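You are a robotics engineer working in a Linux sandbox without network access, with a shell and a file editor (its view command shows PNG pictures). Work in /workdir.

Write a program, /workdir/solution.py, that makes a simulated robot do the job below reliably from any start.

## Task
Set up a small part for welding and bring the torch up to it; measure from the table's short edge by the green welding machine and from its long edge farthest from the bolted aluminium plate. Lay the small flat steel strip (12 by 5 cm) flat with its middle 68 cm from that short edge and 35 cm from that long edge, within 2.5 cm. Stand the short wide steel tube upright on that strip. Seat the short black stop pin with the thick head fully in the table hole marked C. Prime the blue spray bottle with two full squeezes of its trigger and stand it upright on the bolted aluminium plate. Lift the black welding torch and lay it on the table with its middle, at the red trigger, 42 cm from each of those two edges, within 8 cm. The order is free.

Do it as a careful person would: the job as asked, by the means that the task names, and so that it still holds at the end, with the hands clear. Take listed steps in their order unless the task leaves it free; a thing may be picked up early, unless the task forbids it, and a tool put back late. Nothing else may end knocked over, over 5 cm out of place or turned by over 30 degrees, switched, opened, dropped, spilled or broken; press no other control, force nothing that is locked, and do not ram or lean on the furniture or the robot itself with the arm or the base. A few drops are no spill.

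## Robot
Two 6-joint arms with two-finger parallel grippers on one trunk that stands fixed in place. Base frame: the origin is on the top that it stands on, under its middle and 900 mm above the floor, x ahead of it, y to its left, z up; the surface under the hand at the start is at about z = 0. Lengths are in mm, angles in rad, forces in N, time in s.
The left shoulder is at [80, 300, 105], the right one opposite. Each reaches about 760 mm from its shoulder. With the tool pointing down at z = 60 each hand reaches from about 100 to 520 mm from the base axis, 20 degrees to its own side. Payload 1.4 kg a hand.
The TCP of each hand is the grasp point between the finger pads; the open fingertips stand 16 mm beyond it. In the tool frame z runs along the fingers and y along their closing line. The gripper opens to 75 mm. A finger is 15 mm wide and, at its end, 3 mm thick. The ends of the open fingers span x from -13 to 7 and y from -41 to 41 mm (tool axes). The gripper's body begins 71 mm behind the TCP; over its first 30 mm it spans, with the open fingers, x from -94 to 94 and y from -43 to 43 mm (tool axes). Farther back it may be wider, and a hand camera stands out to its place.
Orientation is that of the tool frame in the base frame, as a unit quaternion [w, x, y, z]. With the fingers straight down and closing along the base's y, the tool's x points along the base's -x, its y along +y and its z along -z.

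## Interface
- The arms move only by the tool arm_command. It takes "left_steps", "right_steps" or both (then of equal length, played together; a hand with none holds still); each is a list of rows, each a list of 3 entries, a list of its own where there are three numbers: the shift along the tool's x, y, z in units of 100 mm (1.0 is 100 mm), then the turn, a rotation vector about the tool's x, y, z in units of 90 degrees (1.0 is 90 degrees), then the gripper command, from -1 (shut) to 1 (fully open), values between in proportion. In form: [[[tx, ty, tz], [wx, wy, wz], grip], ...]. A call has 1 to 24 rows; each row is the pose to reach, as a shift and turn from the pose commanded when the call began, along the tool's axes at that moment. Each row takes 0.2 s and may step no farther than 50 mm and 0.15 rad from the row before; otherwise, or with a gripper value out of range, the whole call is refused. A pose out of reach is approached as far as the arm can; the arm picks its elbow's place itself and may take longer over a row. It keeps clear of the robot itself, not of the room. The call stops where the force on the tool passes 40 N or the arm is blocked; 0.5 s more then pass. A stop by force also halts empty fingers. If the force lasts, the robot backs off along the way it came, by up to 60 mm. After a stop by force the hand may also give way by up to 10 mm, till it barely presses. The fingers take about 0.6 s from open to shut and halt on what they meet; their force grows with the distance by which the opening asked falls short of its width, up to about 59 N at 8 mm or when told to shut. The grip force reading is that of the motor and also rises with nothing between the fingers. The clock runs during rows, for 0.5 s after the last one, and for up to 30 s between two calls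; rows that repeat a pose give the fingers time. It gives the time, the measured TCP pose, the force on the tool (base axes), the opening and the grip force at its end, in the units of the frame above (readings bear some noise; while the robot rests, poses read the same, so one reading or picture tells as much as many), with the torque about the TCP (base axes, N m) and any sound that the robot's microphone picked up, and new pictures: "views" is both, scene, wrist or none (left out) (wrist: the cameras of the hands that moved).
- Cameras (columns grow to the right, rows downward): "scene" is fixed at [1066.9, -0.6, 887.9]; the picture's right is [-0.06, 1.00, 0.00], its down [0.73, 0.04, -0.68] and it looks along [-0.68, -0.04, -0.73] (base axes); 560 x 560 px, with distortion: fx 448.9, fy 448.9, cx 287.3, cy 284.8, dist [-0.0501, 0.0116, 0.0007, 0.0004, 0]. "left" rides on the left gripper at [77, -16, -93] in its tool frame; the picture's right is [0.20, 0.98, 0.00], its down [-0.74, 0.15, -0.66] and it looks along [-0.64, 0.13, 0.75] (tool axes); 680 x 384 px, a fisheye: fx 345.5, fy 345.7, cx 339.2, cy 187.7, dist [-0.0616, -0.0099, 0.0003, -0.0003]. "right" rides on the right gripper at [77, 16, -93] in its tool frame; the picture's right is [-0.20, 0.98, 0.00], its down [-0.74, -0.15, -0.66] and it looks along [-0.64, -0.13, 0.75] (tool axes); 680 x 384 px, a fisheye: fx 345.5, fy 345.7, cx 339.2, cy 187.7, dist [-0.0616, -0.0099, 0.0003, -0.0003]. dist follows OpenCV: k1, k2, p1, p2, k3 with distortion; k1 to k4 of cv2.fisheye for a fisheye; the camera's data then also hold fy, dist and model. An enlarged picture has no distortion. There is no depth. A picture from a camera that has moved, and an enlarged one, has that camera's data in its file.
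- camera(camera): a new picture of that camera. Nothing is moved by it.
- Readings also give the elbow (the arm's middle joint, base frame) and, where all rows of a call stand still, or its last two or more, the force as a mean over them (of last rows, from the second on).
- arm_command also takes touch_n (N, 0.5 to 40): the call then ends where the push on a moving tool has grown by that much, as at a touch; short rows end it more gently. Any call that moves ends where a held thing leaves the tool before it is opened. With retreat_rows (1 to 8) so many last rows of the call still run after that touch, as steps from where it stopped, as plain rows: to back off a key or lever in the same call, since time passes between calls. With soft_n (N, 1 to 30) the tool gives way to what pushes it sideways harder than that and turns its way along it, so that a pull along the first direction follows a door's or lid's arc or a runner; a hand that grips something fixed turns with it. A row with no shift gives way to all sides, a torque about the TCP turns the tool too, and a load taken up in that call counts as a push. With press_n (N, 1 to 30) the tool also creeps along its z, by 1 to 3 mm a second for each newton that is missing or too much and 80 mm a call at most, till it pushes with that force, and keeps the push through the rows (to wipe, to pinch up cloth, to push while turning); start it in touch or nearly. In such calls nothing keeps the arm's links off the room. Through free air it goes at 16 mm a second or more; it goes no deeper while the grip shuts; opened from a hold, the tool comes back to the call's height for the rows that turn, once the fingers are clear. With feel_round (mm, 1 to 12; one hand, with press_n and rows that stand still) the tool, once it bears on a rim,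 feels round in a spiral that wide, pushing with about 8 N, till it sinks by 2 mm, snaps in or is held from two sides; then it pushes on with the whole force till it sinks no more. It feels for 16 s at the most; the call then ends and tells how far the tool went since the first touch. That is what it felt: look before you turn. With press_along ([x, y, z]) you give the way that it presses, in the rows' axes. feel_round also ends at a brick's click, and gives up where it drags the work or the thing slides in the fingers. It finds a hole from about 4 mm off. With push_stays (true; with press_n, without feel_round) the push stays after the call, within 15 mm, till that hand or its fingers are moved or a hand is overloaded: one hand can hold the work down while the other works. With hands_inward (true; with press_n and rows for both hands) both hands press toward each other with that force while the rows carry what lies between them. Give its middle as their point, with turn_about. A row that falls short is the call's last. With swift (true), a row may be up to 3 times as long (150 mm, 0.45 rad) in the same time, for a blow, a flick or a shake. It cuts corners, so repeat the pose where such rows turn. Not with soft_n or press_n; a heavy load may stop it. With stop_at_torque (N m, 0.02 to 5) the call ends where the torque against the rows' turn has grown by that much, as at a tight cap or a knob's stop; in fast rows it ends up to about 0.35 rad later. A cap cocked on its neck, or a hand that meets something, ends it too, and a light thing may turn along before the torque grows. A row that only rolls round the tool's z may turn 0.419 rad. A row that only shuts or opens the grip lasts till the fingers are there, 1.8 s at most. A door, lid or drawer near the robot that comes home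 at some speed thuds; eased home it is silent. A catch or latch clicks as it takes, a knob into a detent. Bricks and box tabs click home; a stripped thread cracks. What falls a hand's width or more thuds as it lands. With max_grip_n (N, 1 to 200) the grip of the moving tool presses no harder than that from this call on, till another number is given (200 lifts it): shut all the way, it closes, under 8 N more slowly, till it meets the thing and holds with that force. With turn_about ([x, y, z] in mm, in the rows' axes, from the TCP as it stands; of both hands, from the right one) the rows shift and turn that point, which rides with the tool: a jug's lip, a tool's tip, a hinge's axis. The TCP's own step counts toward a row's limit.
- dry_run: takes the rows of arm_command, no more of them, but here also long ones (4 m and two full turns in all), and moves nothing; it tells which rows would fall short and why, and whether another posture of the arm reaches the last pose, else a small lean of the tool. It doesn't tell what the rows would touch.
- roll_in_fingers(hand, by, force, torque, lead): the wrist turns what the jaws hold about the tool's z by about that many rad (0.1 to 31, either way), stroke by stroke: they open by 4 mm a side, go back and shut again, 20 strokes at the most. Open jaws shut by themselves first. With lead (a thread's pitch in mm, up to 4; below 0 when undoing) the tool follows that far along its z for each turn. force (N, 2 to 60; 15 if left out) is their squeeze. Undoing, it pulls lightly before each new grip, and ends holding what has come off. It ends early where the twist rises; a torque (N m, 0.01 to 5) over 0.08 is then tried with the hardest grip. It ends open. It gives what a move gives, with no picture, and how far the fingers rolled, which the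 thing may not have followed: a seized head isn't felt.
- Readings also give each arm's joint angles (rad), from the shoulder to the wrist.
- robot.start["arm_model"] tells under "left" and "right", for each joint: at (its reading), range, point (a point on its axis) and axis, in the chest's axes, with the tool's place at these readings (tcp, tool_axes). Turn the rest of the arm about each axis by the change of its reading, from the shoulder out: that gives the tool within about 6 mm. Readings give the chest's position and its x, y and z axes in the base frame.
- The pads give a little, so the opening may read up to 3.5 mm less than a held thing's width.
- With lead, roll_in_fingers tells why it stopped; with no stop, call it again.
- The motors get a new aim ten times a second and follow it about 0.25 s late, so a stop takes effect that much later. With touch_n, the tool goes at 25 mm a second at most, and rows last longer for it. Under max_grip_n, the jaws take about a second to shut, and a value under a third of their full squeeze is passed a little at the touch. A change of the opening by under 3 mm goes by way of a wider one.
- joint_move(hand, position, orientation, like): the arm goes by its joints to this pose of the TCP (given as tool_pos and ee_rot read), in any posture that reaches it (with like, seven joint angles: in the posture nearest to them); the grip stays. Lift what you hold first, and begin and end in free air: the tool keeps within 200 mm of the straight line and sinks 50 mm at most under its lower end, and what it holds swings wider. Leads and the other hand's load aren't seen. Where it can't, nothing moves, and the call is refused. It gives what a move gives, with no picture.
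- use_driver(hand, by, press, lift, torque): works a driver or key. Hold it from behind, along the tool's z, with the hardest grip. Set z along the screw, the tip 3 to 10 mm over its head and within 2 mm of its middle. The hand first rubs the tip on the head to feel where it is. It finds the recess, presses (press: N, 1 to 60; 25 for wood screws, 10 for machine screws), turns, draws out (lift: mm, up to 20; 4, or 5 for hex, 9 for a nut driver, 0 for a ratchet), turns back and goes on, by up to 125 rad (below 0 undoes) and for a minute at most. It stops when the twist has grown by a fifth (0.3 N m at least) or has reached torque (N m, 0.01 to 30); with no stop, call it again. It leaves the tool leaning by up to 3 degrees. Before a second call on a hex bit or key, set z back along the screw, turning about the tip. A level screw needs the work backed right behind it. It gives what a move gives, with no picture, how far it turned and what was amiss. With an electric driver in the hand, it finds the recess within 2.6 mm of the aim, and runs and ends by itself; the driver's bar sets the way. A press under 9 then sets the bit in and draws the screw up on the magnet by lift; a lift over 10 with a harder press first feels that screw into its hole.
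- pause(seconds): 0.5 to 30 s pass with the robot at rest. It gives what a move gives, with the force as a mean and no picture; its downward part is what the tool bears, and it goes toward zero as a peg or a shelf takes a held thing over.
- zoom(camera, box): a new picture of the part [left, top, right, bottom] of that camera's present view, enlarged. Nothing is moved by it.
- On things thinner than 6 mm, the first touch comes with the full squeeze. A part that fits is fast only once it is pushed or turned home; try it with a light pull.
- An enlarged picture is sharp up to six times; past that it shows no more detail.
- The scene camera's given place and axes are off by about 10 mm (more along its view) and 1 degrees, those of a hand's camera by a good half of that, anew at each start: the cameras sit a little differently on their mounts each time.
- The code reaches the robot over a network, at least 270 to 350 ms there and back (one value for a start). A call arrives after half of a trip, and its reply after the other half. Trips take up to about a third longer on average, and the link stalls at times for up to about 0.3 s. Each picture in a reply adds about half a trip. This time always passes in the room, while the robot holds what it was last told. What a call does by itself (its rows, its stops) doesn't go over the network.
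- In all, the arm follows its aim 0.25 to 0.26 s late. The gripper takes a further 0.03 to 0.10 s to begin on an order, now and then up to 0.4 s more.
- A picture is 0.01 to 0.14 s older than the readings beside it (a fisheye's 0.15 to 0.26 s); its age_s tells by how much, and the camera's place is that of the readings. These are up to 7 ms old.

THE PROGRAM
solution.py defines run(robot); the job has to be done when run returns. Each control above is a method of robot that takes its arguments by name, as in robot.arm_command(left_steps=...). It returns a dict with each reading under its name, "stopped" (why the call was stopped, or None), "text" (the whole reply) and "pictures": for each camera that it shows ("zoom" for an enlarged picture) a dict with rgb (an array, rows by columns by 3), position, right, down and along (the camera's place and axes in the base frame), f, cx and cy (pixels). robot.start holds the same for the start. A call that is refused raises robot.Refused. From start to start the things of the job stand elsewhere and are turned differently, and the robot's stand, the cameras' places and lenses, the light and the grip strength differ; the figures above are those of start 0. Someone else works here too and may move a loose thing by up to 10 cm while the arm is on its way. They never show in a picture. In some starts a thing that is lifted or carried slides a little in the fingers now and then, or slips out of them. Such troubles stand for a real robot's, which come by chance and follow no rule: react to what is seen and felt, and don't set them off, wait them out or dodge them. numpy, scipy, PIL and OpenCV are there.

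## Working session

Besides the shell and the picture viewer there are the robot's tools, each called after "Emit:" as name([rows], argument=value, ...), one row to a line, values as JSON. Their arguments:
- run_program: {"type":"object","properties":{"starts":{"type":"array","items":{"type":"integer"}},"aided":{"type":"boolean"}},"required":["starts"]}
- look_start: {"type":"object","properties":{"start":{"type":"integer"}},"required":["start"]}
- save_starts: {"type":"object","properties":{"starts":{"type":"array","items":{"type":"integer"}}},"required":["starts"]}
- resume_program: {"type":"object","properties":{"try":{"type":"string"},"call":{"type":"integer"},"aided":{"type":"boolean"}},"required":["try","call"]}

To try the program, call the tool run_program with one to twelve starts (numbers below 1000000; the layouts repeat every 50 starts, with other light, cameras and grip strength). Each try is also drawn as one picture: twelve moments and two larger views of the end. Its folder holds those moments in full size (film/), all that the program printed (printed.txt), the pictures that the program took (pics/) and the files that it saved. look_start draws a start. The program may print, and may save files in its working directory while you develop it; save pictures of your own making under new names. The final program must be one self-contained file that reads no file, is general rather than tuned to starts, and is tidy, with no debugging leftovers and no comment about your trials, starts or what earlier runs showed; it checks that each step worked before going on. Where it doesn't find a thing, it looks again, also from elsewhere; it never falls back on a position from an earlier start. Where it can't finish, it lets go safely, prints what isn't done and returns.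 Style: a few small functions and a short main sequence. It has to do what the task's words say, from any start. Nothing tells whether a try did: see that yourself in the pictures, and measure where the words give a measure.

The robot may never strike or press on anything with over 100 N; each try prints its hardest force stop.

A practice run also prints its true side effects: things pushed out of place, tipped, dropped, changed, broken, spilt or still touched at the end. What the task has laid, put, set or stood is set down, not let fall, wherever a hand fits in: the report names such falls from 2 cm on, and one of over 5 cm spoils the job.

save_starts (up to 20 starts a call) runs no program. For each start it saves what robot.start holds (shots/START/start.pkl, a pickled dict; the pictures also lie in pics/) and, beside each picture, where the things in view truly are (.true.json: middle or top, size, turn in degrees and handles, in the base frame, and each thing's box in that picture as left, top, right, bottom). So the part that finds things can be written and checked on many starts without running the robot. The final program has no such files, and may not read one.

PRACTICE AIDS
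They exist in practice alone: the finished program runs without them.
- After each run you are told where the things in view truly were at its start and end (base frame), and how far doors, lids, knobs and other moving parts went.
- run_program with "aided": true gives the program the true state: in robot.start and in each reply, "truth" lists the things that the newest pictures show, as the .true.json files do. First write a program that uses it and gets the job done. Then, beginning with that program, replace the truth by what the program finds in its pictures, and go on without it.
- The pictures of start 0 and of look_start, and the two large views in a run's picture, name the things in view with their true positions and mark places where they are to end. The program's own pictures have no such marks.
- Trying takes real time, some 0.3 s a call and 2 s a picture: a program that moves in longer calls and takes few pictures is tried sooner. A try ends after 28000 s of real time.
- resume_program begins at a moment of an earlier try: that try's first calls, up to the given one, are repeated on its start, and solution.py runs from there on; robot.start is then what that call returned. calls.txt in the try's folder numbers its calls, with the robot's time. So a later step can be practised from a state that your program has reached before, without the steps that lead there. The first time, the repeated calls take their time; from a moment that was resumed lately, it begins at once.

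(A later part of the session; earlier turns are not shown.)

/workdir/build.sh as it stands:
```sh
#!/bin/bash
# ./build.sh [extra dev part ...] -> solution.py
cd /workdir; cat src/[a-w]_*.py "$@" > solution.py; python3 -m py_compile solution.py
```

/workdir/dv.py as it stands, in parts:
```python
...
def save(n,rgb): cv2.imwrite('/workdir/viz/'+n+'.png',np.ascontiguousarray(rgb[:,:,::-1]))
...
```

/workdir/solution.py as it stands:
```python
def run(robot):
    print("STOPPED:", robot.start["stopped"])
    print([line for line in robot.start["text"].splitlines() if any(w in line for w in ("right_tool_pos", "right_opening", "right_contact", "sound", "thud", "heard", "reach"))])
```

Emit:
resume_program(try="041_start43", call=55)

```text
start 43: the program ran to its end; ended at 130 s after 0 calls; force stops 0; side effects: none; picture: runs/043_start43/film.png
truly, at the start (base frame, mm): welding torch middle [404.0, 88.0, 17.0], turned 118.0 degrees; welding table top [300.0, -10.0, 0.0], turned -90.0 degrees; short stop pin middle [230.0, 0.0, 32.0], turned -90.0 degrees; fixture hole marked C top [332.0, -187.0, -22.0], turned -90.0 degrees; steel coupon middle [281.0, -156.0, 3.0], turned 0.0 degrees; tube offcut middle [202.0, -179.0, 15.0], turned 1.0 degrees; anti-spatter spray middle [439.0, -366.0, 112.0], turned 72.0 degrees; anti-spatter spray trigger middle [430.0, -395.0, 180.0], turned to -0.0 degrees (shut 0.0, open 20.0); aluminium adapter plate top [596.0, -26.0, 13.0], turned -90.0 degrees; pliers handle middle [420.0, 422.0, 125.0], turned to 0.1 degrees (shut 0.0, open 24.0); welding pliers middle [390.0, 430.0, 107.0], turned -13.0 degrees; steel tool stand middle [403.0, 441.0, 59.0], turned -58.0 degrees; pendant power switch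 middle [262.0, -314.0, 64.0], turned to 12.0 degrees (shut -12.0, open 12.0); voltage trim knob middle [222.0, -314.0, 71.0], turned to -0.0 degrees (shut -90.0, open 90.0); torch nozzle middle [337.0, -53.0, 17.0], turned 118.0 degrees; low bench clamp pad middle [509.0, -399.0, 88.0], turned to -0.0 degrees (shut -25.0, open 35.0)
truly, at the end (base frame, mm): welding torch middle [404.0, 88.0, 17.0], turned 118.0 degrees; welding table top [300.0, -10.0, 0.0], turned -90.0 degrees; short stop pin middle [230.0, 0.0, 32.0], turned -90.0 degrees; fixture hole marked C top [332.0, -187.0, -22.0], turned -90.0 degrees; steel coupon middle [281.0, -156.0, 3.0], turned 0.0 degrees; tube offcut middle [202.0, -179.0, 15.0], turned 1.0 degrees; anti-spatter spray middle [418.0, -365.0, 112.0], turned 45.0 degrees; anti-spatter spray trigger middle [396.0, -387.0, 180.0], turned to -0.0 degrees (shut 0.0, open 20.0); aluminium adapter plate top [596.0, -26.0, 13.0], turned -90.0 degrees; low bench clamp pad middle [509.0, -399.0, 88.0], turned to -0.0 degrees (shut -25.0, open 35.0); welding pliers middle [390.0, 430.0, 107.0], turned -13.0 degrees; raised bench clamp pad middle [622.0, -416.0, 174.0], turned to -0.0 degrees (shut -25.0, open 35.0); pliers handle middle [420.0, 422.0, 125.0], turned to 0.1 degrees (shut 0.0, open 24.0); low bench clamp arm middle [552.0, -480.0, 86.0], turned to 0.1 degrees (shut 0.0, open 28.0); steel tool stand middle [403.0, 441.0, 59.0], turned -58.0 degrees; pendant power switch middle [262.0, -314.0, 64.0], turned to 12.0 degrees (shut -12.0, open 12.0)
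truly, parts that move: anti-spatter spray trigger turns from 0 (shut) to 20 (open) degrees: -0 at the start, -0 to -0 on the way, -0 at the end; pliers handle turns from 0 (shut) to 24 (open) degrees: 0.1 at the start, 0.1 to 0.1 on the way, 0.1 at the end; pendant power switch turns from -12 (shut) to 12 (open) degrees: 12 at the start, 12 to 12 on the way, 12 at the end; voltage trim knob turns from -90 (shut) to 90 (open) degrees: -0 at the start, -0 to -0 on the way, -0 at the end; low bench clamp pad turns from -25 (shut) to 35 (open) degrees: -0 at the start, -0 to -0 on the way, -0 at the end; emergency stop button slides from 0 (shut) to 5 (open) mm: 0 at the start, 0 to 0 on the way, 0 at the end; torch trigger turns from 0 (shut) to 9 (open) degrees: -0 at the start, -0 to -0 on the way, -0 at the end; low bench clamp arm turns from 0 (shut) to 28 (open) degrees: 0.1 at the start, 0.1 to 0.1 on the way, 0.1 at the end
STOPPED: stopped in row 1 (right hand): the held thing left the tool; the commanded pose is now the measured one
['right_tool_pos: [452.0, -353.0, 241.4]', 'right_contact_force: [-1.1, 1.4, -0.8]', 'right_opening: 0.0']
```

Emit:
resume_program(try="041_start47", call=114)

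```text
start 47: the program ran to its end; ended at 217 s after 0 calls; force stops 0; side effects: none; picture: runs/044_start47/film.png
truly, at the start (base frame, mm): welding torch middle [404.0, 88.0, 17.0], turned 118.0 degrees; welding table top [300.0, -10.0, 0.0], turned -90.0 degrees; short stop pin middle [230.0, 0.0, 32.0], turned -90.0 degrees; fixture hole marked C top [332.0, -187.0, -22.0], turned -90.0 degrees; steel coupon middle [243.0, -205.0, 3.0], turned 0.0 degrees; tube offcut middle [178.0, -174.0, 15.0], turned 178.0 degrees; anti-spatter spray middle [444.0, -285.0, 112.0], turned 99.0 degrees; anti-spatter spray trigger middle [449.0, -316.0, 180.0], turned to -0.0 degrees (shut 0.0, open 20.0); aluminium adapter plate top [596.0, -26.0, 13.0], turned -90.0 degrees; pendant power switch middle [262.0, -314.0, 64.0], turned to 12.0 degrees (shut -12.0, open 12.0); voltage trim knob middle [222.0, -314.0, 71.0], turned to -0.0 degrees (shut -90.0, open 90.0); pliers handle middle [420.0, 422.0, 125.0], turned to 0.1 degrees (shut 0.0, open 24.0); welding pliers middle [390.0, 430.0, 107.0], turned -13.0 degrees; arc enable button middle [182.0, -324.0, 61.0], slid to -0.0 (shut 0.0, open 2.0); emergency stop button middle [262.0, -429.0, 79.0], slid to 0.0 (shut 0.0, open 5.0); control pendant middle [231.0, -375.0, 33.0], turned -88.0 degrees
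truly, at the end (base frame, mm): welding torch middle [404.0, 88.0, 17.0], turned 118.0 degrees; welding table top [300.0, -10.0, 0.0], turned -90.0 degrees; short stop pin middle [230.0, 0.0, 32.0], turned -90.0 degrees; fixture hole marked C top [332.0, -187.0, -22.0], turned -90.0 degrees; steel coupon middle [246.0, -164.0, 3.0], turned 11.0 degrees; tube offcut middle [178.0, -174.0, 15.0], turned 178.0 degrees; anti-spatter spray middle [592.0, -33.0, 125.0], turned -162.0 degrees; anti-spatter spray trigger middle [621.0, -24.0, 193.0], turned to -0.0 degrees (shut 0.0, open 20.0); aluminium adapter plate top [596.0, -26.0, 13.0], turned -90.0 degrees; torch nozzle middle [337.0, -53.0, 17.0], turned 118.0 degrees; pendant power switch middle [262.0, -314.0, 64.0], turned to 12.0 degrees (shut -12.0, open 12.0); voltage trim knob middle [222.0, -314.0, 71.0], turned to -0.0 degrees (shut -90.0, open 90.0); welding pliers middle [390.0, 430.0, 107.0], turned -13.0 degrees; pliers handle middle [420.0, 422.0, 125.0], turned to 0.1 degrees (shut 0.0, open 24.0); steel tool stand middle [403.0, 441.0, 59.0], turned -58.0 degrees; control pendant middle [231.0, -375.0, 33.0], turned -88.0 degrees
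truly, parts that move: anti-spatter spray trigger turns from 0 (shut) to 20 (open) degrees: -0 at the start, -0 to 20 on the way, -0 at the end; pendant power switch turns from -12 (shut) to 12 (open) degrees: 12 at the start, 12 to 12 on the way, 12 at the end; voltage trim knob turns from -90 (shut) to 90 (open) degrees: -0 at the start, -0 to -0 on the way, -0 at the end; pliers handle turns from 0 (shut) to 24 (open) degrees: 0.1 at the start, 0.1 to 0.1 on the way, 0.1 at the end; arc enable button slides from 0 (shut) to 2 (open) mm: -0 at the start, -0 to -0 on the way, -0 at the end; emergency stop button slides from 0 (shut) to 5 (open) mm: 0 at the start, 0 to 0 on the way, 0 at the end; clear button slides from 0 (shut) to 2 (open) mm: -0 at the start, -0 to -0 on the way, -0 at the end; gas test button slides from 0 (shut) to 2 (open) mm: -0 at the start, -0 to -0 on the way, -0 at the end
STOPPED: stopped in row 7 (right hand): the held thing left the tool; the commanded pose is now the measured one
['right_tool_pos: [262.2, -135.6, 62.1]', 'right_contact_force: [0.4, 0.5, 0.3]', 'right_opening: 0.0']
```

```bash
cd /workdir && ./build.sh && cmp solution.py runs/041_start40/solution.py && echo "restored: same as the program of batch 041"; cat src/j_handle.py src/k_steps.py src/l_run.py; ls runs/041_start42/pics | tr '\n' ' ' | sed 's/[0-9]*_[a-z]*.json //g'
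```

```text
restored: same as the program of batch 041


# ---------------------------------------------------------------- handling

STRIP_PLACE, TORCH_PLACE = (680, 350), (420, 420)
TORCH_TRIGGER, TORCH_TAIL = (58, -20, 0), (-230, 0, 0)


def holes_in_view(cell, hand, tool):
    """How many open holes the hand's camera would have near it in its picture from this pose."""
    lens, holes = copy(hand.open_views[0]), cell.holes[cell.seen]
    lens.pose = tool @ hand.mount
    lens = lens.without([carry(tool, finger) for finger in fingers(hand.opening, 1.5)])
    return np.sum(lens.shows(lens.project(holes), holes) & (length(lens.local(holes)) < 3 * lens.pose[2, 3]))


def learn_near(cell, hand, goal):
    """A level hand's camera sees no holes: learn the arm's errors near such a goal with the hand rolled on its side."""
    tools = np.array([raised(backed(goal, back), rise) @ pose(axes=turn((0, 0, roll)))
                      for back, rise, roll in product((30, 70, 120), (40, 0, -40), (-1.75, -1.5, 1.5, 1.75))])
    tools = tools[margins(cell, hand, tools, hand.opening, under_way=True) > 12]
    if goal[2, 2] > -0.6 and len(tools):
        travel(cell, hand, min(tools, key=lambda tool: extent(goal, tool) - 8 * min(holes_in_view(cell, hand, tool), 35)))
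        cell.hand_view(hand)


def reach_for(cell, thing, hand, tool, opening):
    """Bring the open fingers round the thing, looking at it on the way; backs out and gives False if it has moved."""
    rest(cell, cell.other(hand))
    learn_near(cell, hand, backed(thing.pose @ tool, BACK))
    travel(cell, hand, backed(thing.pose @ tool, BACK))
    entry = hand.tool()
    for back, leeway in ((NEAR, 12), (0, 8), (0, 5)):
        if locate(cell, thing, hand) > leeway:
            break
        if hand.asked != opening:
            hand.set_grip(opening)
        goal = backed(thing.pose @ tool, back)
        if extent(hand.tool(), goal) > 10 and all(hand.move(backed(goal, 1), touch_n=12) for _ in range(2)):
            break
        hand.settle(goal, 1.3)
    else:
        return True
    withdraw(hand, entry)
    return False


def withdraw(hand, goal=None):
    hand.move(backed(hand.tool(), BACK) if goal is None else goal, 20)
    hand.set_grip(WIDE_OPEN)


def pick_up(cell, thing, ends):
    """Grip the thing in a way that also suits one of the ends, first making room if need be; gives the hand."""
    for other in cell.placed(thing):
        if thing.flat and thing.distance(at_height(other.place(), 3)[None])[0] < 0:
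            move_thing(cell, other, parking(cell, other))
    for _ in range(5):
        choice = choose_grip(cell, thing, ends)
        if choice is None:
            make_room(cell, thing, ends)
            continue
        hand, grip, tool = choice
        thing.tried[hand, grip.opening] += 1
        if reach_for(cell, thing, hand, grip.skew @ tool, grip.opening):
            return take_hold(thing, hand, grip, tool)
    raise Failed(f"no hand got to the {thing.name}")


def take_hold(thing, hand, grip, tool):
    hand.set_grip(0)
    if not -5 < hand.opening - grip.width < 2.5:
        raise Failed(f"the fingers missed the {thing.name}")
    offset = carry(inv(hand.tool()), (thing.pose @ grip.skew @ tool)[:3, 3])
    hand.load, hand.grip, hand.hold = thing, grip, pose(offset * (1, 0, 1)) @ inv(tool)
    thing.left_at, thing.tried = None, Counter()
    return hand


def lift(cell, hand, height=LIFT):
    """Raise the load straight up to this height above what it stood on."""
    bottom = hand.load.bottom(hand.held()) - ground(cell, hand.load, hand.held())
    if bottom < height - 10:
        hand.move(raised(hand.tool(), height - bottom), 15)
        locate_held(cell, hand)


def set_down(cell, hand, end):
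    """Lower the load until it bears. A leaning hand sees few holes and knows its height less well, so it starts higher."""
    height = 7 if hand.tool()[2, 2] < -0.85 else 15
    hand.settle(raised(end, height) @ inv(hand.hold), 1.5)
    hand.press(7, 11)
    if hand.held()[2, 3] > end[2, 3] + height - 1:
        raise Failed(f"something is in the way under the {hand.load.name}")


def let_go(hand, end):
    """Open the fingers from a load that rests about in this pose, and draw them back."""
    thing, hand.load = hand.load, None
    thing.pose = thing.left_at = nudged(end, gap(end, hand.held()) * (1, 1, 0, 0, 0, 1))
    hand.set_grip(hand.grip.opening)
    withdraw(hand)


def put_down(cell, hand, ends, lower=set_down):
    """Carry the load to the end that suits its hold best, see that the place is as it was, and leave it there."""
    thing = hand.load
    lift(cell, hand)
    merits = end_worths(cell, hand, thing, inv(hand.hold), hand.grip.opening, raised(ends, 3), room_at(cell, thing, ends))
    if merits.max() == -np.inf:
        raise Failed(f"the {thing.name} can't be put down as it is held")
    end = ends[merits.argmax()]
    travel(cell, hand, raised(end, HOVER - min(thing.bottom(end), 0)) @ inv(hand.hold))
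    views = locate_held(cell, hand)
    for other in cell.placed(cell.things["plate"]):
        if other.distance(end[None, :3, 3])[0] < 30:
            spot(cell, other, views)
    if room_at(cell, thing, end[None])[0] < 2 or abs(ground(cell, thing, end) - max(thing.bottom(end), 0)) > 1:
        raise Failed(f"the place for the {thing.name} has changed")
    lower(cell, hand, end)
    let_go(hand, end)
    locate(cell, thing, hand)


def move_thing(cell, thing, ends, lower=set_down):
    put_down(cell, pick_up(cell, thing, ends), ends, lower)


def spun(place):
    return np.array([upright(*place, yaw) for yaw in ALL_ROUND])


def torch_ends(cell, torch):
    """The torch in its place, swung about its stiff cable, so that the cable lies much as it did and doesn't pull it away."""
    place = measured(cell, *TORCH_PLACE)
    yaw = bearing(place - carry(torch.pose, TORCH_TAIL)) - bearing(np.subtract(TORCH_TRIGGER, TORCH_TAIL))
    return np.array([upright(*place, yaw + swing) for swing in (0, -0.05, 0.05)]) @ inv(pose(TORCH_TRIGGER))


def parking(cell, thing, rest=np.eye(4)):
    """Poses on free spots of the table near the thing, out of the way of the job."""
    spots = cell.holes.reshape(-1, 3) + (PITCH / 2, PITCH / 2, 0)
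    spots = spots[(abs(spots - cell.origin - (290, 0, 0)) < (150, 330, 1)).all(1)]
    for place, clear in ((measured(cell, *STRIP_PLACE), 130), (cell.hole_c, 80)):
        spots = spots if place is None else spots[length(spots - place) > clear]
    torch = cell.things["torch"]
    if thing is not torch and torch.pose is not None:
        spots = spots[torch.distance(spots, torch_ends(cell, torch)[0]) > 30 + thing.radius]
    room = room_at(cell, thing, pose(spots) @ upright(0, 0, 0, yaw_of(thing.pose)))
    costs = length(spots - thing.place()) - 10 * np.minimum(room, 70)
    return np.concatenate([spun(spot)[::2] for spot in spots[np.argsort(costs)[:6]]]) @ rest


def movable_if(cell, thing, ends, changed, frame):
    """Whether a hand could move the thing to one of the ends if the changed thing had this pose (None: were gone)."""
    frame, changed.pose = changed.pose, frame
    choice = choose_grip(cell, thing, ends)
    changed.pose = frame
    return choice is not None


def make_room(cell, thing, ends):
    """Move aside what keeps the hands from the thing or its place, or else move the thing to where they can do more with it."""
    free = parking(cell, thing)
    loose = [other for other in cell.placed(thing) if other.name in ("tube", "pin", "strip")]
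    for other in sorted(loose, key=lambda other: other.radius):
        if movable_if(cell, thing, ends, other, None) and choose_grip(cell, other, parking(cell, other)):
            return move_thing(cell, other, parking(cell, other))
    if not thing.stands() and not choose_grip(cell, thing, free):
        lying = parking(cell, thing, min(thing.rests, key=lambda rest: length(rest[2, :3] - thing.pose[2, :3])))
        free = lying[[movable_if(cell, thing, np.r_[ends, free], thing, frame) for frame in lying]]
    if not len(free) or not choose_grip(cell, thing, free):
        raise Failed(f"no hand can move the {thing.name} from where it is")
    return move_thing(cell, thing, free)


def get_clear(cell, hand):
    """Open the fingers and draw them back as far as that gives more room."""
    if hand.load:
        frame = hand.held()
        hand.load.pose, hand.load = upright(*frame[:2, 3], ground(cell, hand.load, frame), yaw_of(frame)), None
    if hand.asked == 0:
        hand.set_grip(max(hand.opening + 20, 50))
    tools = np.array([backed(hand.tool(), back) for back in (0, BACK / 2, BACK)])
    withdraw(hand, tools[np.minimum(margins(cell, hand, tools, WIDE_OPEN), ROOM).argmax()])


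def make_safe(cell):
    """After a mishap: set down what a hand still holds, and get the fingers clear."""
    for hand in cell.hands:
        with suppress(*cell.mishaps):
            if hand.holds():
                put_down(cell, hand, parking(cell, hand.load))
        with suppress(*cell.mishaps):
            if hand.holds():
                hand.press(5, 24)
            if not hand.resting:
                get_clear(cell, hand)


# ---------------------------------------------------------------- the steps of the job

SQUEEZES = backed(tools_at([(15.5, 0, 157.5)], ACROSS, (1.58, 1.68)), 5)
SQUEEZE_FORCE, TRIGGER_IN = 25, (43, 54.5)
PIN_DEPTH = 22.0
PECKS = np.r_[np.zeros((2, 2)), circle(1.7, 6), circle(3.3, 10)]


def best_squeeze(cell, frame):
    """The worth, the hand and the tool pose of the best way to squeeze the trigger of the bottle in this pose."""
    tools, bottle = frame @ SQUEEZES, cell.things["bottle"]
    merits = np.array([worth(cell, hand, tools, WIDE_OPEN, (bottle,)) for hand in cell.hands])
    h, k = np.unravel_index(merits.argmax(), merits.shape)
    return merits.max(), cell.hands[h], SQUEEZES[k]


def squeeze(hand, frame):
    """Work the trigger once. The hand follows it and sinks a little, so that the bottle stays seated."""
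    hand.set_grip(66)
    hand.set_grip(0, SQUEEZE_FORCE, frame[:3, :3] @ (-6, 0, -4))
    hand.set_grip(0, SQUEEZE_FORCE)
    if not TRIGGER_IN[0] < hand.opening < TRIGGER_IN[1]:
        raise Failed("the fingers missed the trigger")
    hand.set_grip(WIDE_OPEN, SQUEEZE_FORCE, frame[:3, :3] @ (6, 0, 0))


def stand_free(cell, bottle, hand, tool):
    """Follow the bottle's foot with the open fingers until the bottle leans on neither of them."""
    for _ in range(4):
        views = unhidden(cell, bottle, [cell.hand_view(hand), cell.scene_view(bottle.place(), bottle.radius + 60)])
        frame = fit_outline(bottle, bottle.pose, views, np.diag([10, 10, 2, 0.05, 0.05, 0.1]), reaches=(12, 8, 5, 3, 2))
        if support(bottle, frame, views) < LEAST:
            raise Failed("the bottle has got away from the fingers")
        bottle.pose = upright(*frame[:2, 3], bottle.pose[2, 3], yaw_of(frame))
        hand.settle(bottle.pose @ tool, 1.5)
        if frame[2, 2] > np.cos(0.03):
            return


def seat(cell, hand, end):
    """Try the pin's tip on the hole, and round about it, until it sinks; then press it home."""
    for count, shift in enumerate(PECKS):
        above = pose((*shift, PIN_DEPTH + 5)) @ end
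        hand.settle(above @ inv(hand.hold), 0.7)
        if count % 6 < 2:
            locate_held(cell, hand)
            hand.settle(above @ inv(hand.hold), 0.7)
        hand.press(6, 7)
        if hand.held()[2, 3] < -6:
            break
    else:
        raise Failed("the pin did not find its hole")
    hand.press(15, 10)
    if hand.held()[2, 3] > 2.5 - PIN_DEPTH:
        locate_held(cell, hand)
    if hand.held()[2, 3] > 2.5 - PIN_DEPTH:
        raise Failed("the pin did not go home")


def stand_bottle(cell, bottle):
    middle = cell.things["plate"].place()
    ends = spun(at_height(middle + 15 * unit(cell.hands[0].foot - middle), cell.things["plate"].top()))
    merits = np.array([best_squeeze(cell, end)[0] for end in ends])
    move_thing(cell, bottle, ends[merits >= merits.max() - 3])


def prime_bottle(cell, bottle):
    if not bottle_stands(cell, bottle) or best_squeeze(cell, bottle.pose)[0] < 8:
        stand_bottle(cell, bottle)
        rest(cell)
    for _ in range(3):
        merit, hand, tool = best_squeeze(cell, bottle.pose)
        if merit > 0 and reach_for(cell, bottle, hand, tool, WIDE_OPEN):
            break
    else:
        raise Failed("no hand got to the trigger")
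    while cell.squeezes < 2:
        squeeze(hand, bottle.pose)
        cell.squeezes += 1
        stand_free(cell, bottle, hand, tool)
    withdraw(hand)
    locate(cell, bottle, hand)


def lay_strip(cell, strip):
    move_thing(cell, strip, spun(measured(cell, *STRIP_PLACE)))


def stand_tube(cell, tube):
    strip = cell.things["strip"]
    if not strip_lies(cell, strip):
        raise Failed("the strip is not in its place")
    move_thing(cell, tube, spun(at_height(strip.place(), strip.top())))


def seat_pin(cell, pin):
    if cell.hole_c is None:
        survey(cell)
    if cell.hole_c is None or pin.pose is None:
        raise Failed("hole C or the pin is not to be seen")
    move_thing(cell, pin, spun(at_height(cell.hole_c, -PIN_DEPTH)), seat)


def lay_torch(cell, torch):
    ends = torch_ends(cell, torch)
    hand = pick_up(cell, torch, ends)
    lift(cell, hand, 60)
    put_down(cell, hand, ends)


def bottle_stands(cell, bottle):
    plate = cell.things["plate"]
    return bottle.stands() and abs(bottle.place() - plate.place())[:2].max() < 60


def bottle_primed(cell, _):
    return cell.squeezes >= 2


def strip_lies(cell, strip):
    return strip.stands() and length(strip.pose[:3, 3] - measured(cell, *STRIP_PLACE)) < 14


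def tube_stands(cell, tube):
    strip = cell.things["strip"]
    return tube.stands() and strip.stands() and (abs(carry(inv(strip.pose), tube.place())[:2]) < (35, 9)).all()


def pin_seated(cell, pin):
    return pin.stands() and cell.hole_c is not None and length(pin.pose[:3, 3] - at_height(cell.hole_c, -PIN_DEPTH)) < 4


def torch_lies(cell, torch):
    return torch.stands() and length(carry(torch.pose, TORCH_TRIGGER) - measured(cell, *TORCH_PLACE)) < 50


Step = namedtuple("Step", "words thing work done")
STEPS = [Step("stand the bottle on the plate", "bottle", stand_bottle, bottle_stands),
         Step("prime the bottle", "bottle", prime_bottle, bottle_primed),
         Step("lay the strip in its place", "strip", lay_strip, strip_lies),
         Step("stand the tube on the strip", "tube", stand_tube, tube_stands),
         Step("seat the pin in hole C", "pin", seat_pin, pin_seated),
         Step("lay the torch in its place", "torch", lay_torch, torch_lies)]
MOST_TRIES, MOST_ROUNDS = 6, 14


def is_done(cell, step):
    """Whether the step's thing was set down by a hand, not just fell there, and is as it should be."""
    thing = cell.things[step.thing]
    return thing.left_at is not None and cell.measurable() and step.done(cell, thing)


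def carry_out(cell, step):
    thing = cell.things[step.thing]
    if thing.pose is None or not cell.measurable():
        raise Failed(f"the {thing.name} or its place is not to be seen")
    step.work(cell, thing)
    rest(cell)
    if not is_done(cell, step):
        raise Failed(f"the try to {step.words} did not work out")


def work_through(cell):
    """Look, do what is left to do, and look again, until all is seen to be done or has been tried enough."""
    tries = Counter()
    for _ in range(MOST_ROUNDS):
        try:
            survey(cell)
            steps = [step for step in STEPS if not is_done(cell, step) and tries[step] < MOST_TRIES]
            if not steps:
                return
            for step in sorted(steps, key=lambda step: tries[step] // 3):
                tries[step] += 1
                carry_out(cell, step)
        except cell.mishaps as trouble:
            print("Looking again:", trouble)
            make_safe(cell)


def run(robot):
    try:
        cell = Cell(robot)
    except Failed as trouble:
        print("Nothing is done:", trouble)
        return
    work_through(cell)
    for step in STEPS:
        print("Done:" if is_done(cell, step) else "NOT done:", step.words)
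000_left.png 000_right.png 000_scene.png 001_zoom.png 002_zoom.png 003_zoom.png 004_right.png 006_left.png 013_zoom.png 014_zoom.png 015_zoom.png 016_right.png 017_left.png 020_right.png 022_right.png 027_left.png 030_left.png 034_right.png 038_left.png 045_right.png 048_right.png 049_zoom.png 052_right.png 053_zoom.png 058_right.png 059_zoom.png 064_right.png 065_zoom.png 069_right.png 070_zoom.png 079_right.png 080_zoom.png 085_left.png 089_left.png 090_zoom.png 094_left.png 095_zoom.png 101_left.png 102_zoom.png 111_left.png 112_zoom.png 120_left.png 121_zoom.png 128_left.png 129_zoom.png 135_right.png 136_zoom.png 140_right.png 142_zoom.png 144_right.png 145_zoom.png 148_right.png 149_zoom.png 153_right.png 154_zoom.png 160_right.png 162_zoom.png 166_right.png 167_zoom.png 171_right.png 172_zoom.png 175_right.png 176_zoom.png 179_right.png 180_zoom.png 183_right.png 184_zoom.png 191_right.png 192_zoom.png 195_zoom.png 196_zoom.png 197_zoom.png 198_right.png 199_left.png 201_right.png 203_right.png 208_left.png 210_left.png 215_right.png 216_zoom.png 220_right.png 221_zoom.png 223_right.png 224_zoom.png 228_right.png 229_zoom.png 232_right.png 233_zoom.png 237_right.png 238_zoom.png 247_right.png 248_zoom.png 277_right.png 278_zoom.png 286_right.png 287_zoom.png 299_right.png 300_zoom.png 305_left.png 306_zoom.png 311_left.png 312_zoom.png 315_left.png 316_zoom.png 319_left.png 320_zoom.png 323_left.png 324_zoom.png 334_left.png 335_zoom.png 338_zoom.png 339_zoom.png 340_zoom.png 341_right.png 342_left.png 344_right.png 347_right.png 351_left.png 353_left.png 
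```

```bash
cd /workdir && python3 - <<'EOF'
from PIL import Image, ImageDraw
d='runs/041_start42/pics/'
pairs=[('228_right','229_zoom'),('232_right','233_zoom'),('237_right','238_zoom'),('247_right','248_zoom'),('277_right','278_zoom'),('286_right','287_zoom'),('299_right','300_zoom')]
W=Image.new('RGB',(7*270,360+270))
for i,(a,b) in enumerate(pairs):
    A=Image.open(d+a+'.png').convert('RGB').crop((280,110,400,270)).resize((270,360),Image.LANCZOS)
    B=Image.open(d+b+'.png').convert('RGB').resize((270,270))
    W.paste(A,(i*270,0)); W.paste(B,(i*270,360)); ImageDraw.Draw(W).text((i*270+3,3),a,fill='yellow')
W.save('v_pin42.png')
EOF
```

```text
(no output)
```

View /workdir/v_pin42.png

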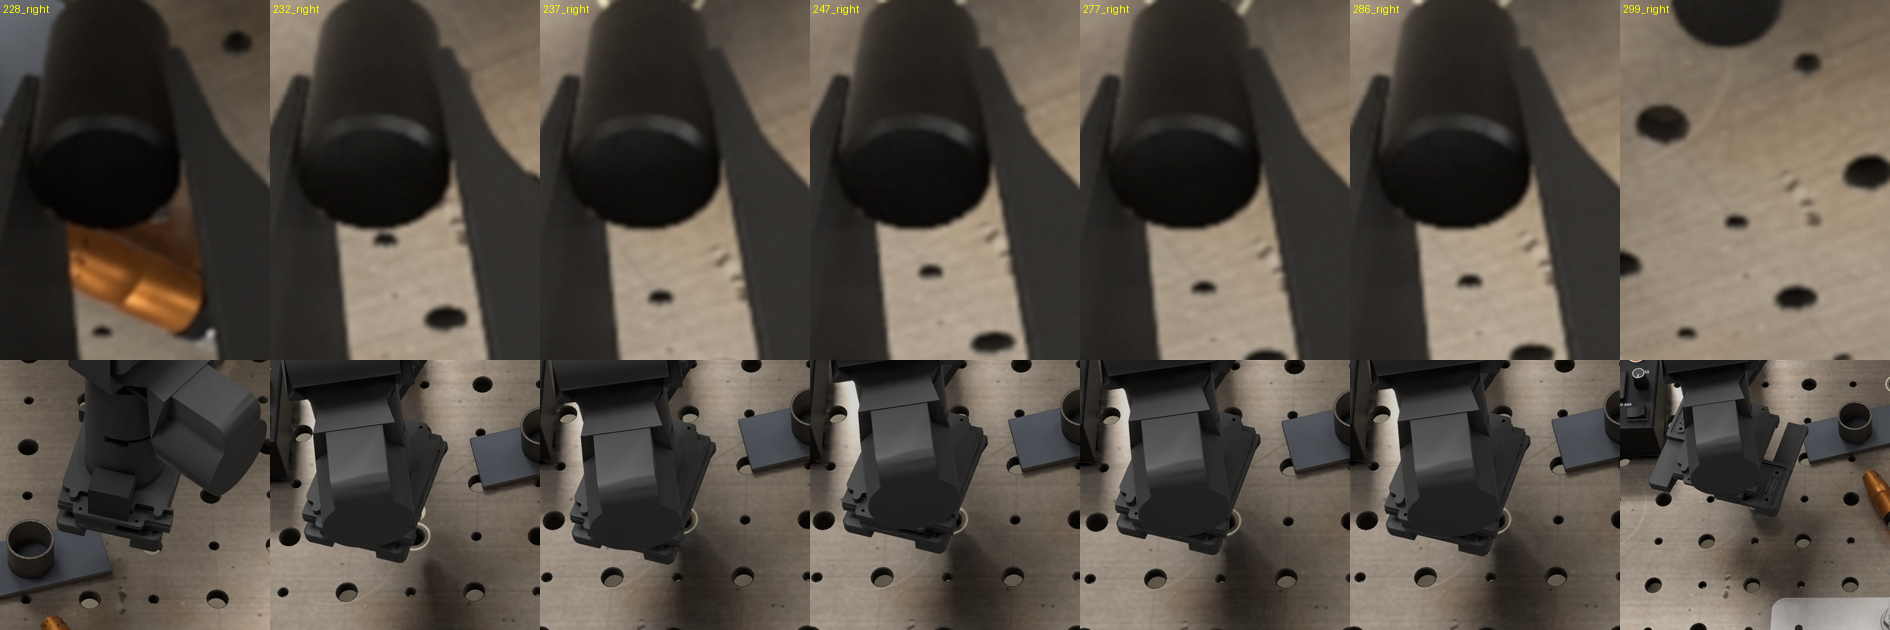

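```bash
cd /workdir && ls runs/041_start40/film && python3 - <<'EOF'
from PIL import Image, ImageDraw
import glob
W=Image.new('RGB',(5*380,2*380+240))
for i,s in enumerate(range(40,50)):
    f=sorted(glob.glob(f'runs/041_start{s}/film/*'))
    f=[x for x in f if x.endswith(('png','jpg'))]
    f=[x for x in f if Image.open(x).size[0]==Image.open(x).size[1]]
    A=Image.open(f[-1]).convert('RGB'); w=A.size[0]
    A=A.crop((int(.1*w),int(.2*w),int(.85*w),int(.95*w))).resize((380,380),Image.LANCZOS)
    W.paste(A,(i%5*380,i//5*380)); ImageDraw.Draw(W).text((i%5*380+3,i//5*380+3),f'{s} '+f[-1].split('/')[-1],fill='yellow')
calls=[l.split() for l in open('runs/041_start40/calls.txt')]
zc=[int(c[0]) for c in calls if c[3]=='zoom']; zs=sorted(glob.glob('runs/041_start40/pics/*_zoom.png'))
for i,c in enumerate((158,170,173,180,186,200,204,212)):
    W.paste(Image.open(zs[zc.index(c)]).convert('RGB').resize((237,237)),(i*237,762)); ImageDraw.Draw(W).text((i*237+3,765),f'40 call {c}',fill='yellow')
W.save('v_ends41.png')
EOF
cmp solution.py runs/041_start49/solution.py && echo final-in-place; grep -n "open(\|pickle\|import " solution.py
```

```text
00_0s.png
01_30s.png
02_69s.png
03_95s.png
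04_125s.png
05_164s.png
06_194s.png
07_241s.png
08_301s.png
09_378s.png
10_442s.png
11_530s.png
final-in-place
7:from collections import Counter, namedtuple
8:from contextlib import suppress
9:from copy import copy
10:from itertools import product
11:from operator import itemgetter
13:import cv2
14:import numpy as np
15:from numpy.lib.stride_tricks import sliding_window_view
16:from numpy.linalg import inv
17:from scipy import ndimage
18:from scipy.optimize import least_squares
19:from scipy.spatial import ConvexHull, QhullError
20:from scipy.spatial.transform import Rotation
Traceback (most recent call last):
  File "<stdin>", line 8, in <module>
IndexError: list index out of range
```

View /workdir/v_ends41.png

```text
The path /workdir/v_ends41.png does not exist. Please provide a valid path.
```

```bash
cd /workdir && python3 - <<'EOF'
from PIL import Image, ImageDraw
import glob
W=Image.new('RGB',(5*380,2*380+240))
for i,s in enumerate(range(40,50)):
    f=sorted(glob.glob(f'runs/041_start{s}/film/*.png'))
    A=Image.open(f[-1]).convert('RGB'); w,h=A.size; m=min(w,h); x0=(w-m)//2
    A=A.crop((x0+int(.1*m),int(.2*m),x0+int(.85*m),int(.95*m))).resize((380,380),Image.LANCZOS)
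    W.paste(A,(i%5*380,i//5*380)); ImageDraw.Draw(W).text((i%5*380+3,i//5*380+3),f'{s} '+f[-1].split('/')[-1],fill='yellow')
calls=[l.split() for l in open('runs/041_start40/calls.txt')]
zc=[int(c[0]) for c in calls if c[3]=='zoom']; zs=sorted(glob.glob('runs/041_start40/pics/*_zoom.png'))
for i,c in enumerate((158,170,173,180,186,200,204,212)):
    W.paste(Image.open(zs[zc.index(c)]).convert('RGB').resize((237,237)),(i*237,762)); ImageDraw.Draw(W).text((i*237+3,765),f'40 call {c}',fill='yellow')
W.save('v_ends41.png')
EOF
```

```text
(no output)
```

View /workdir/v_ends41.png

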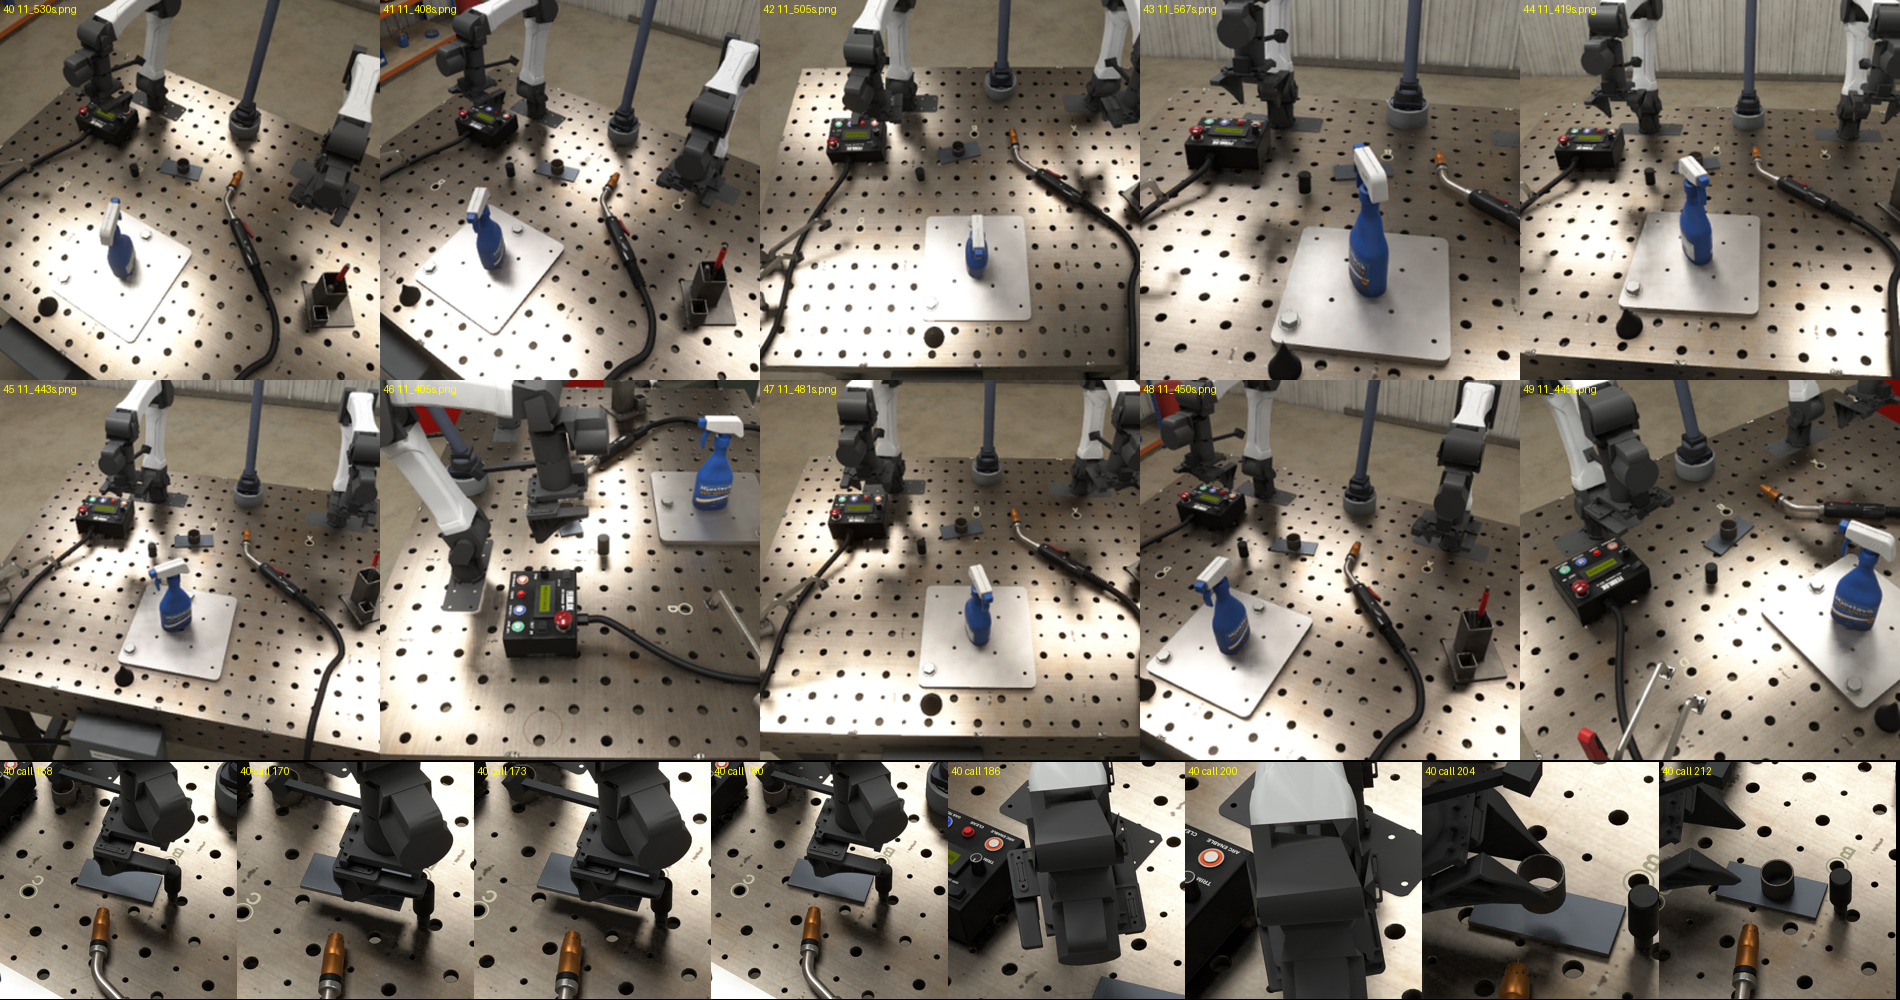

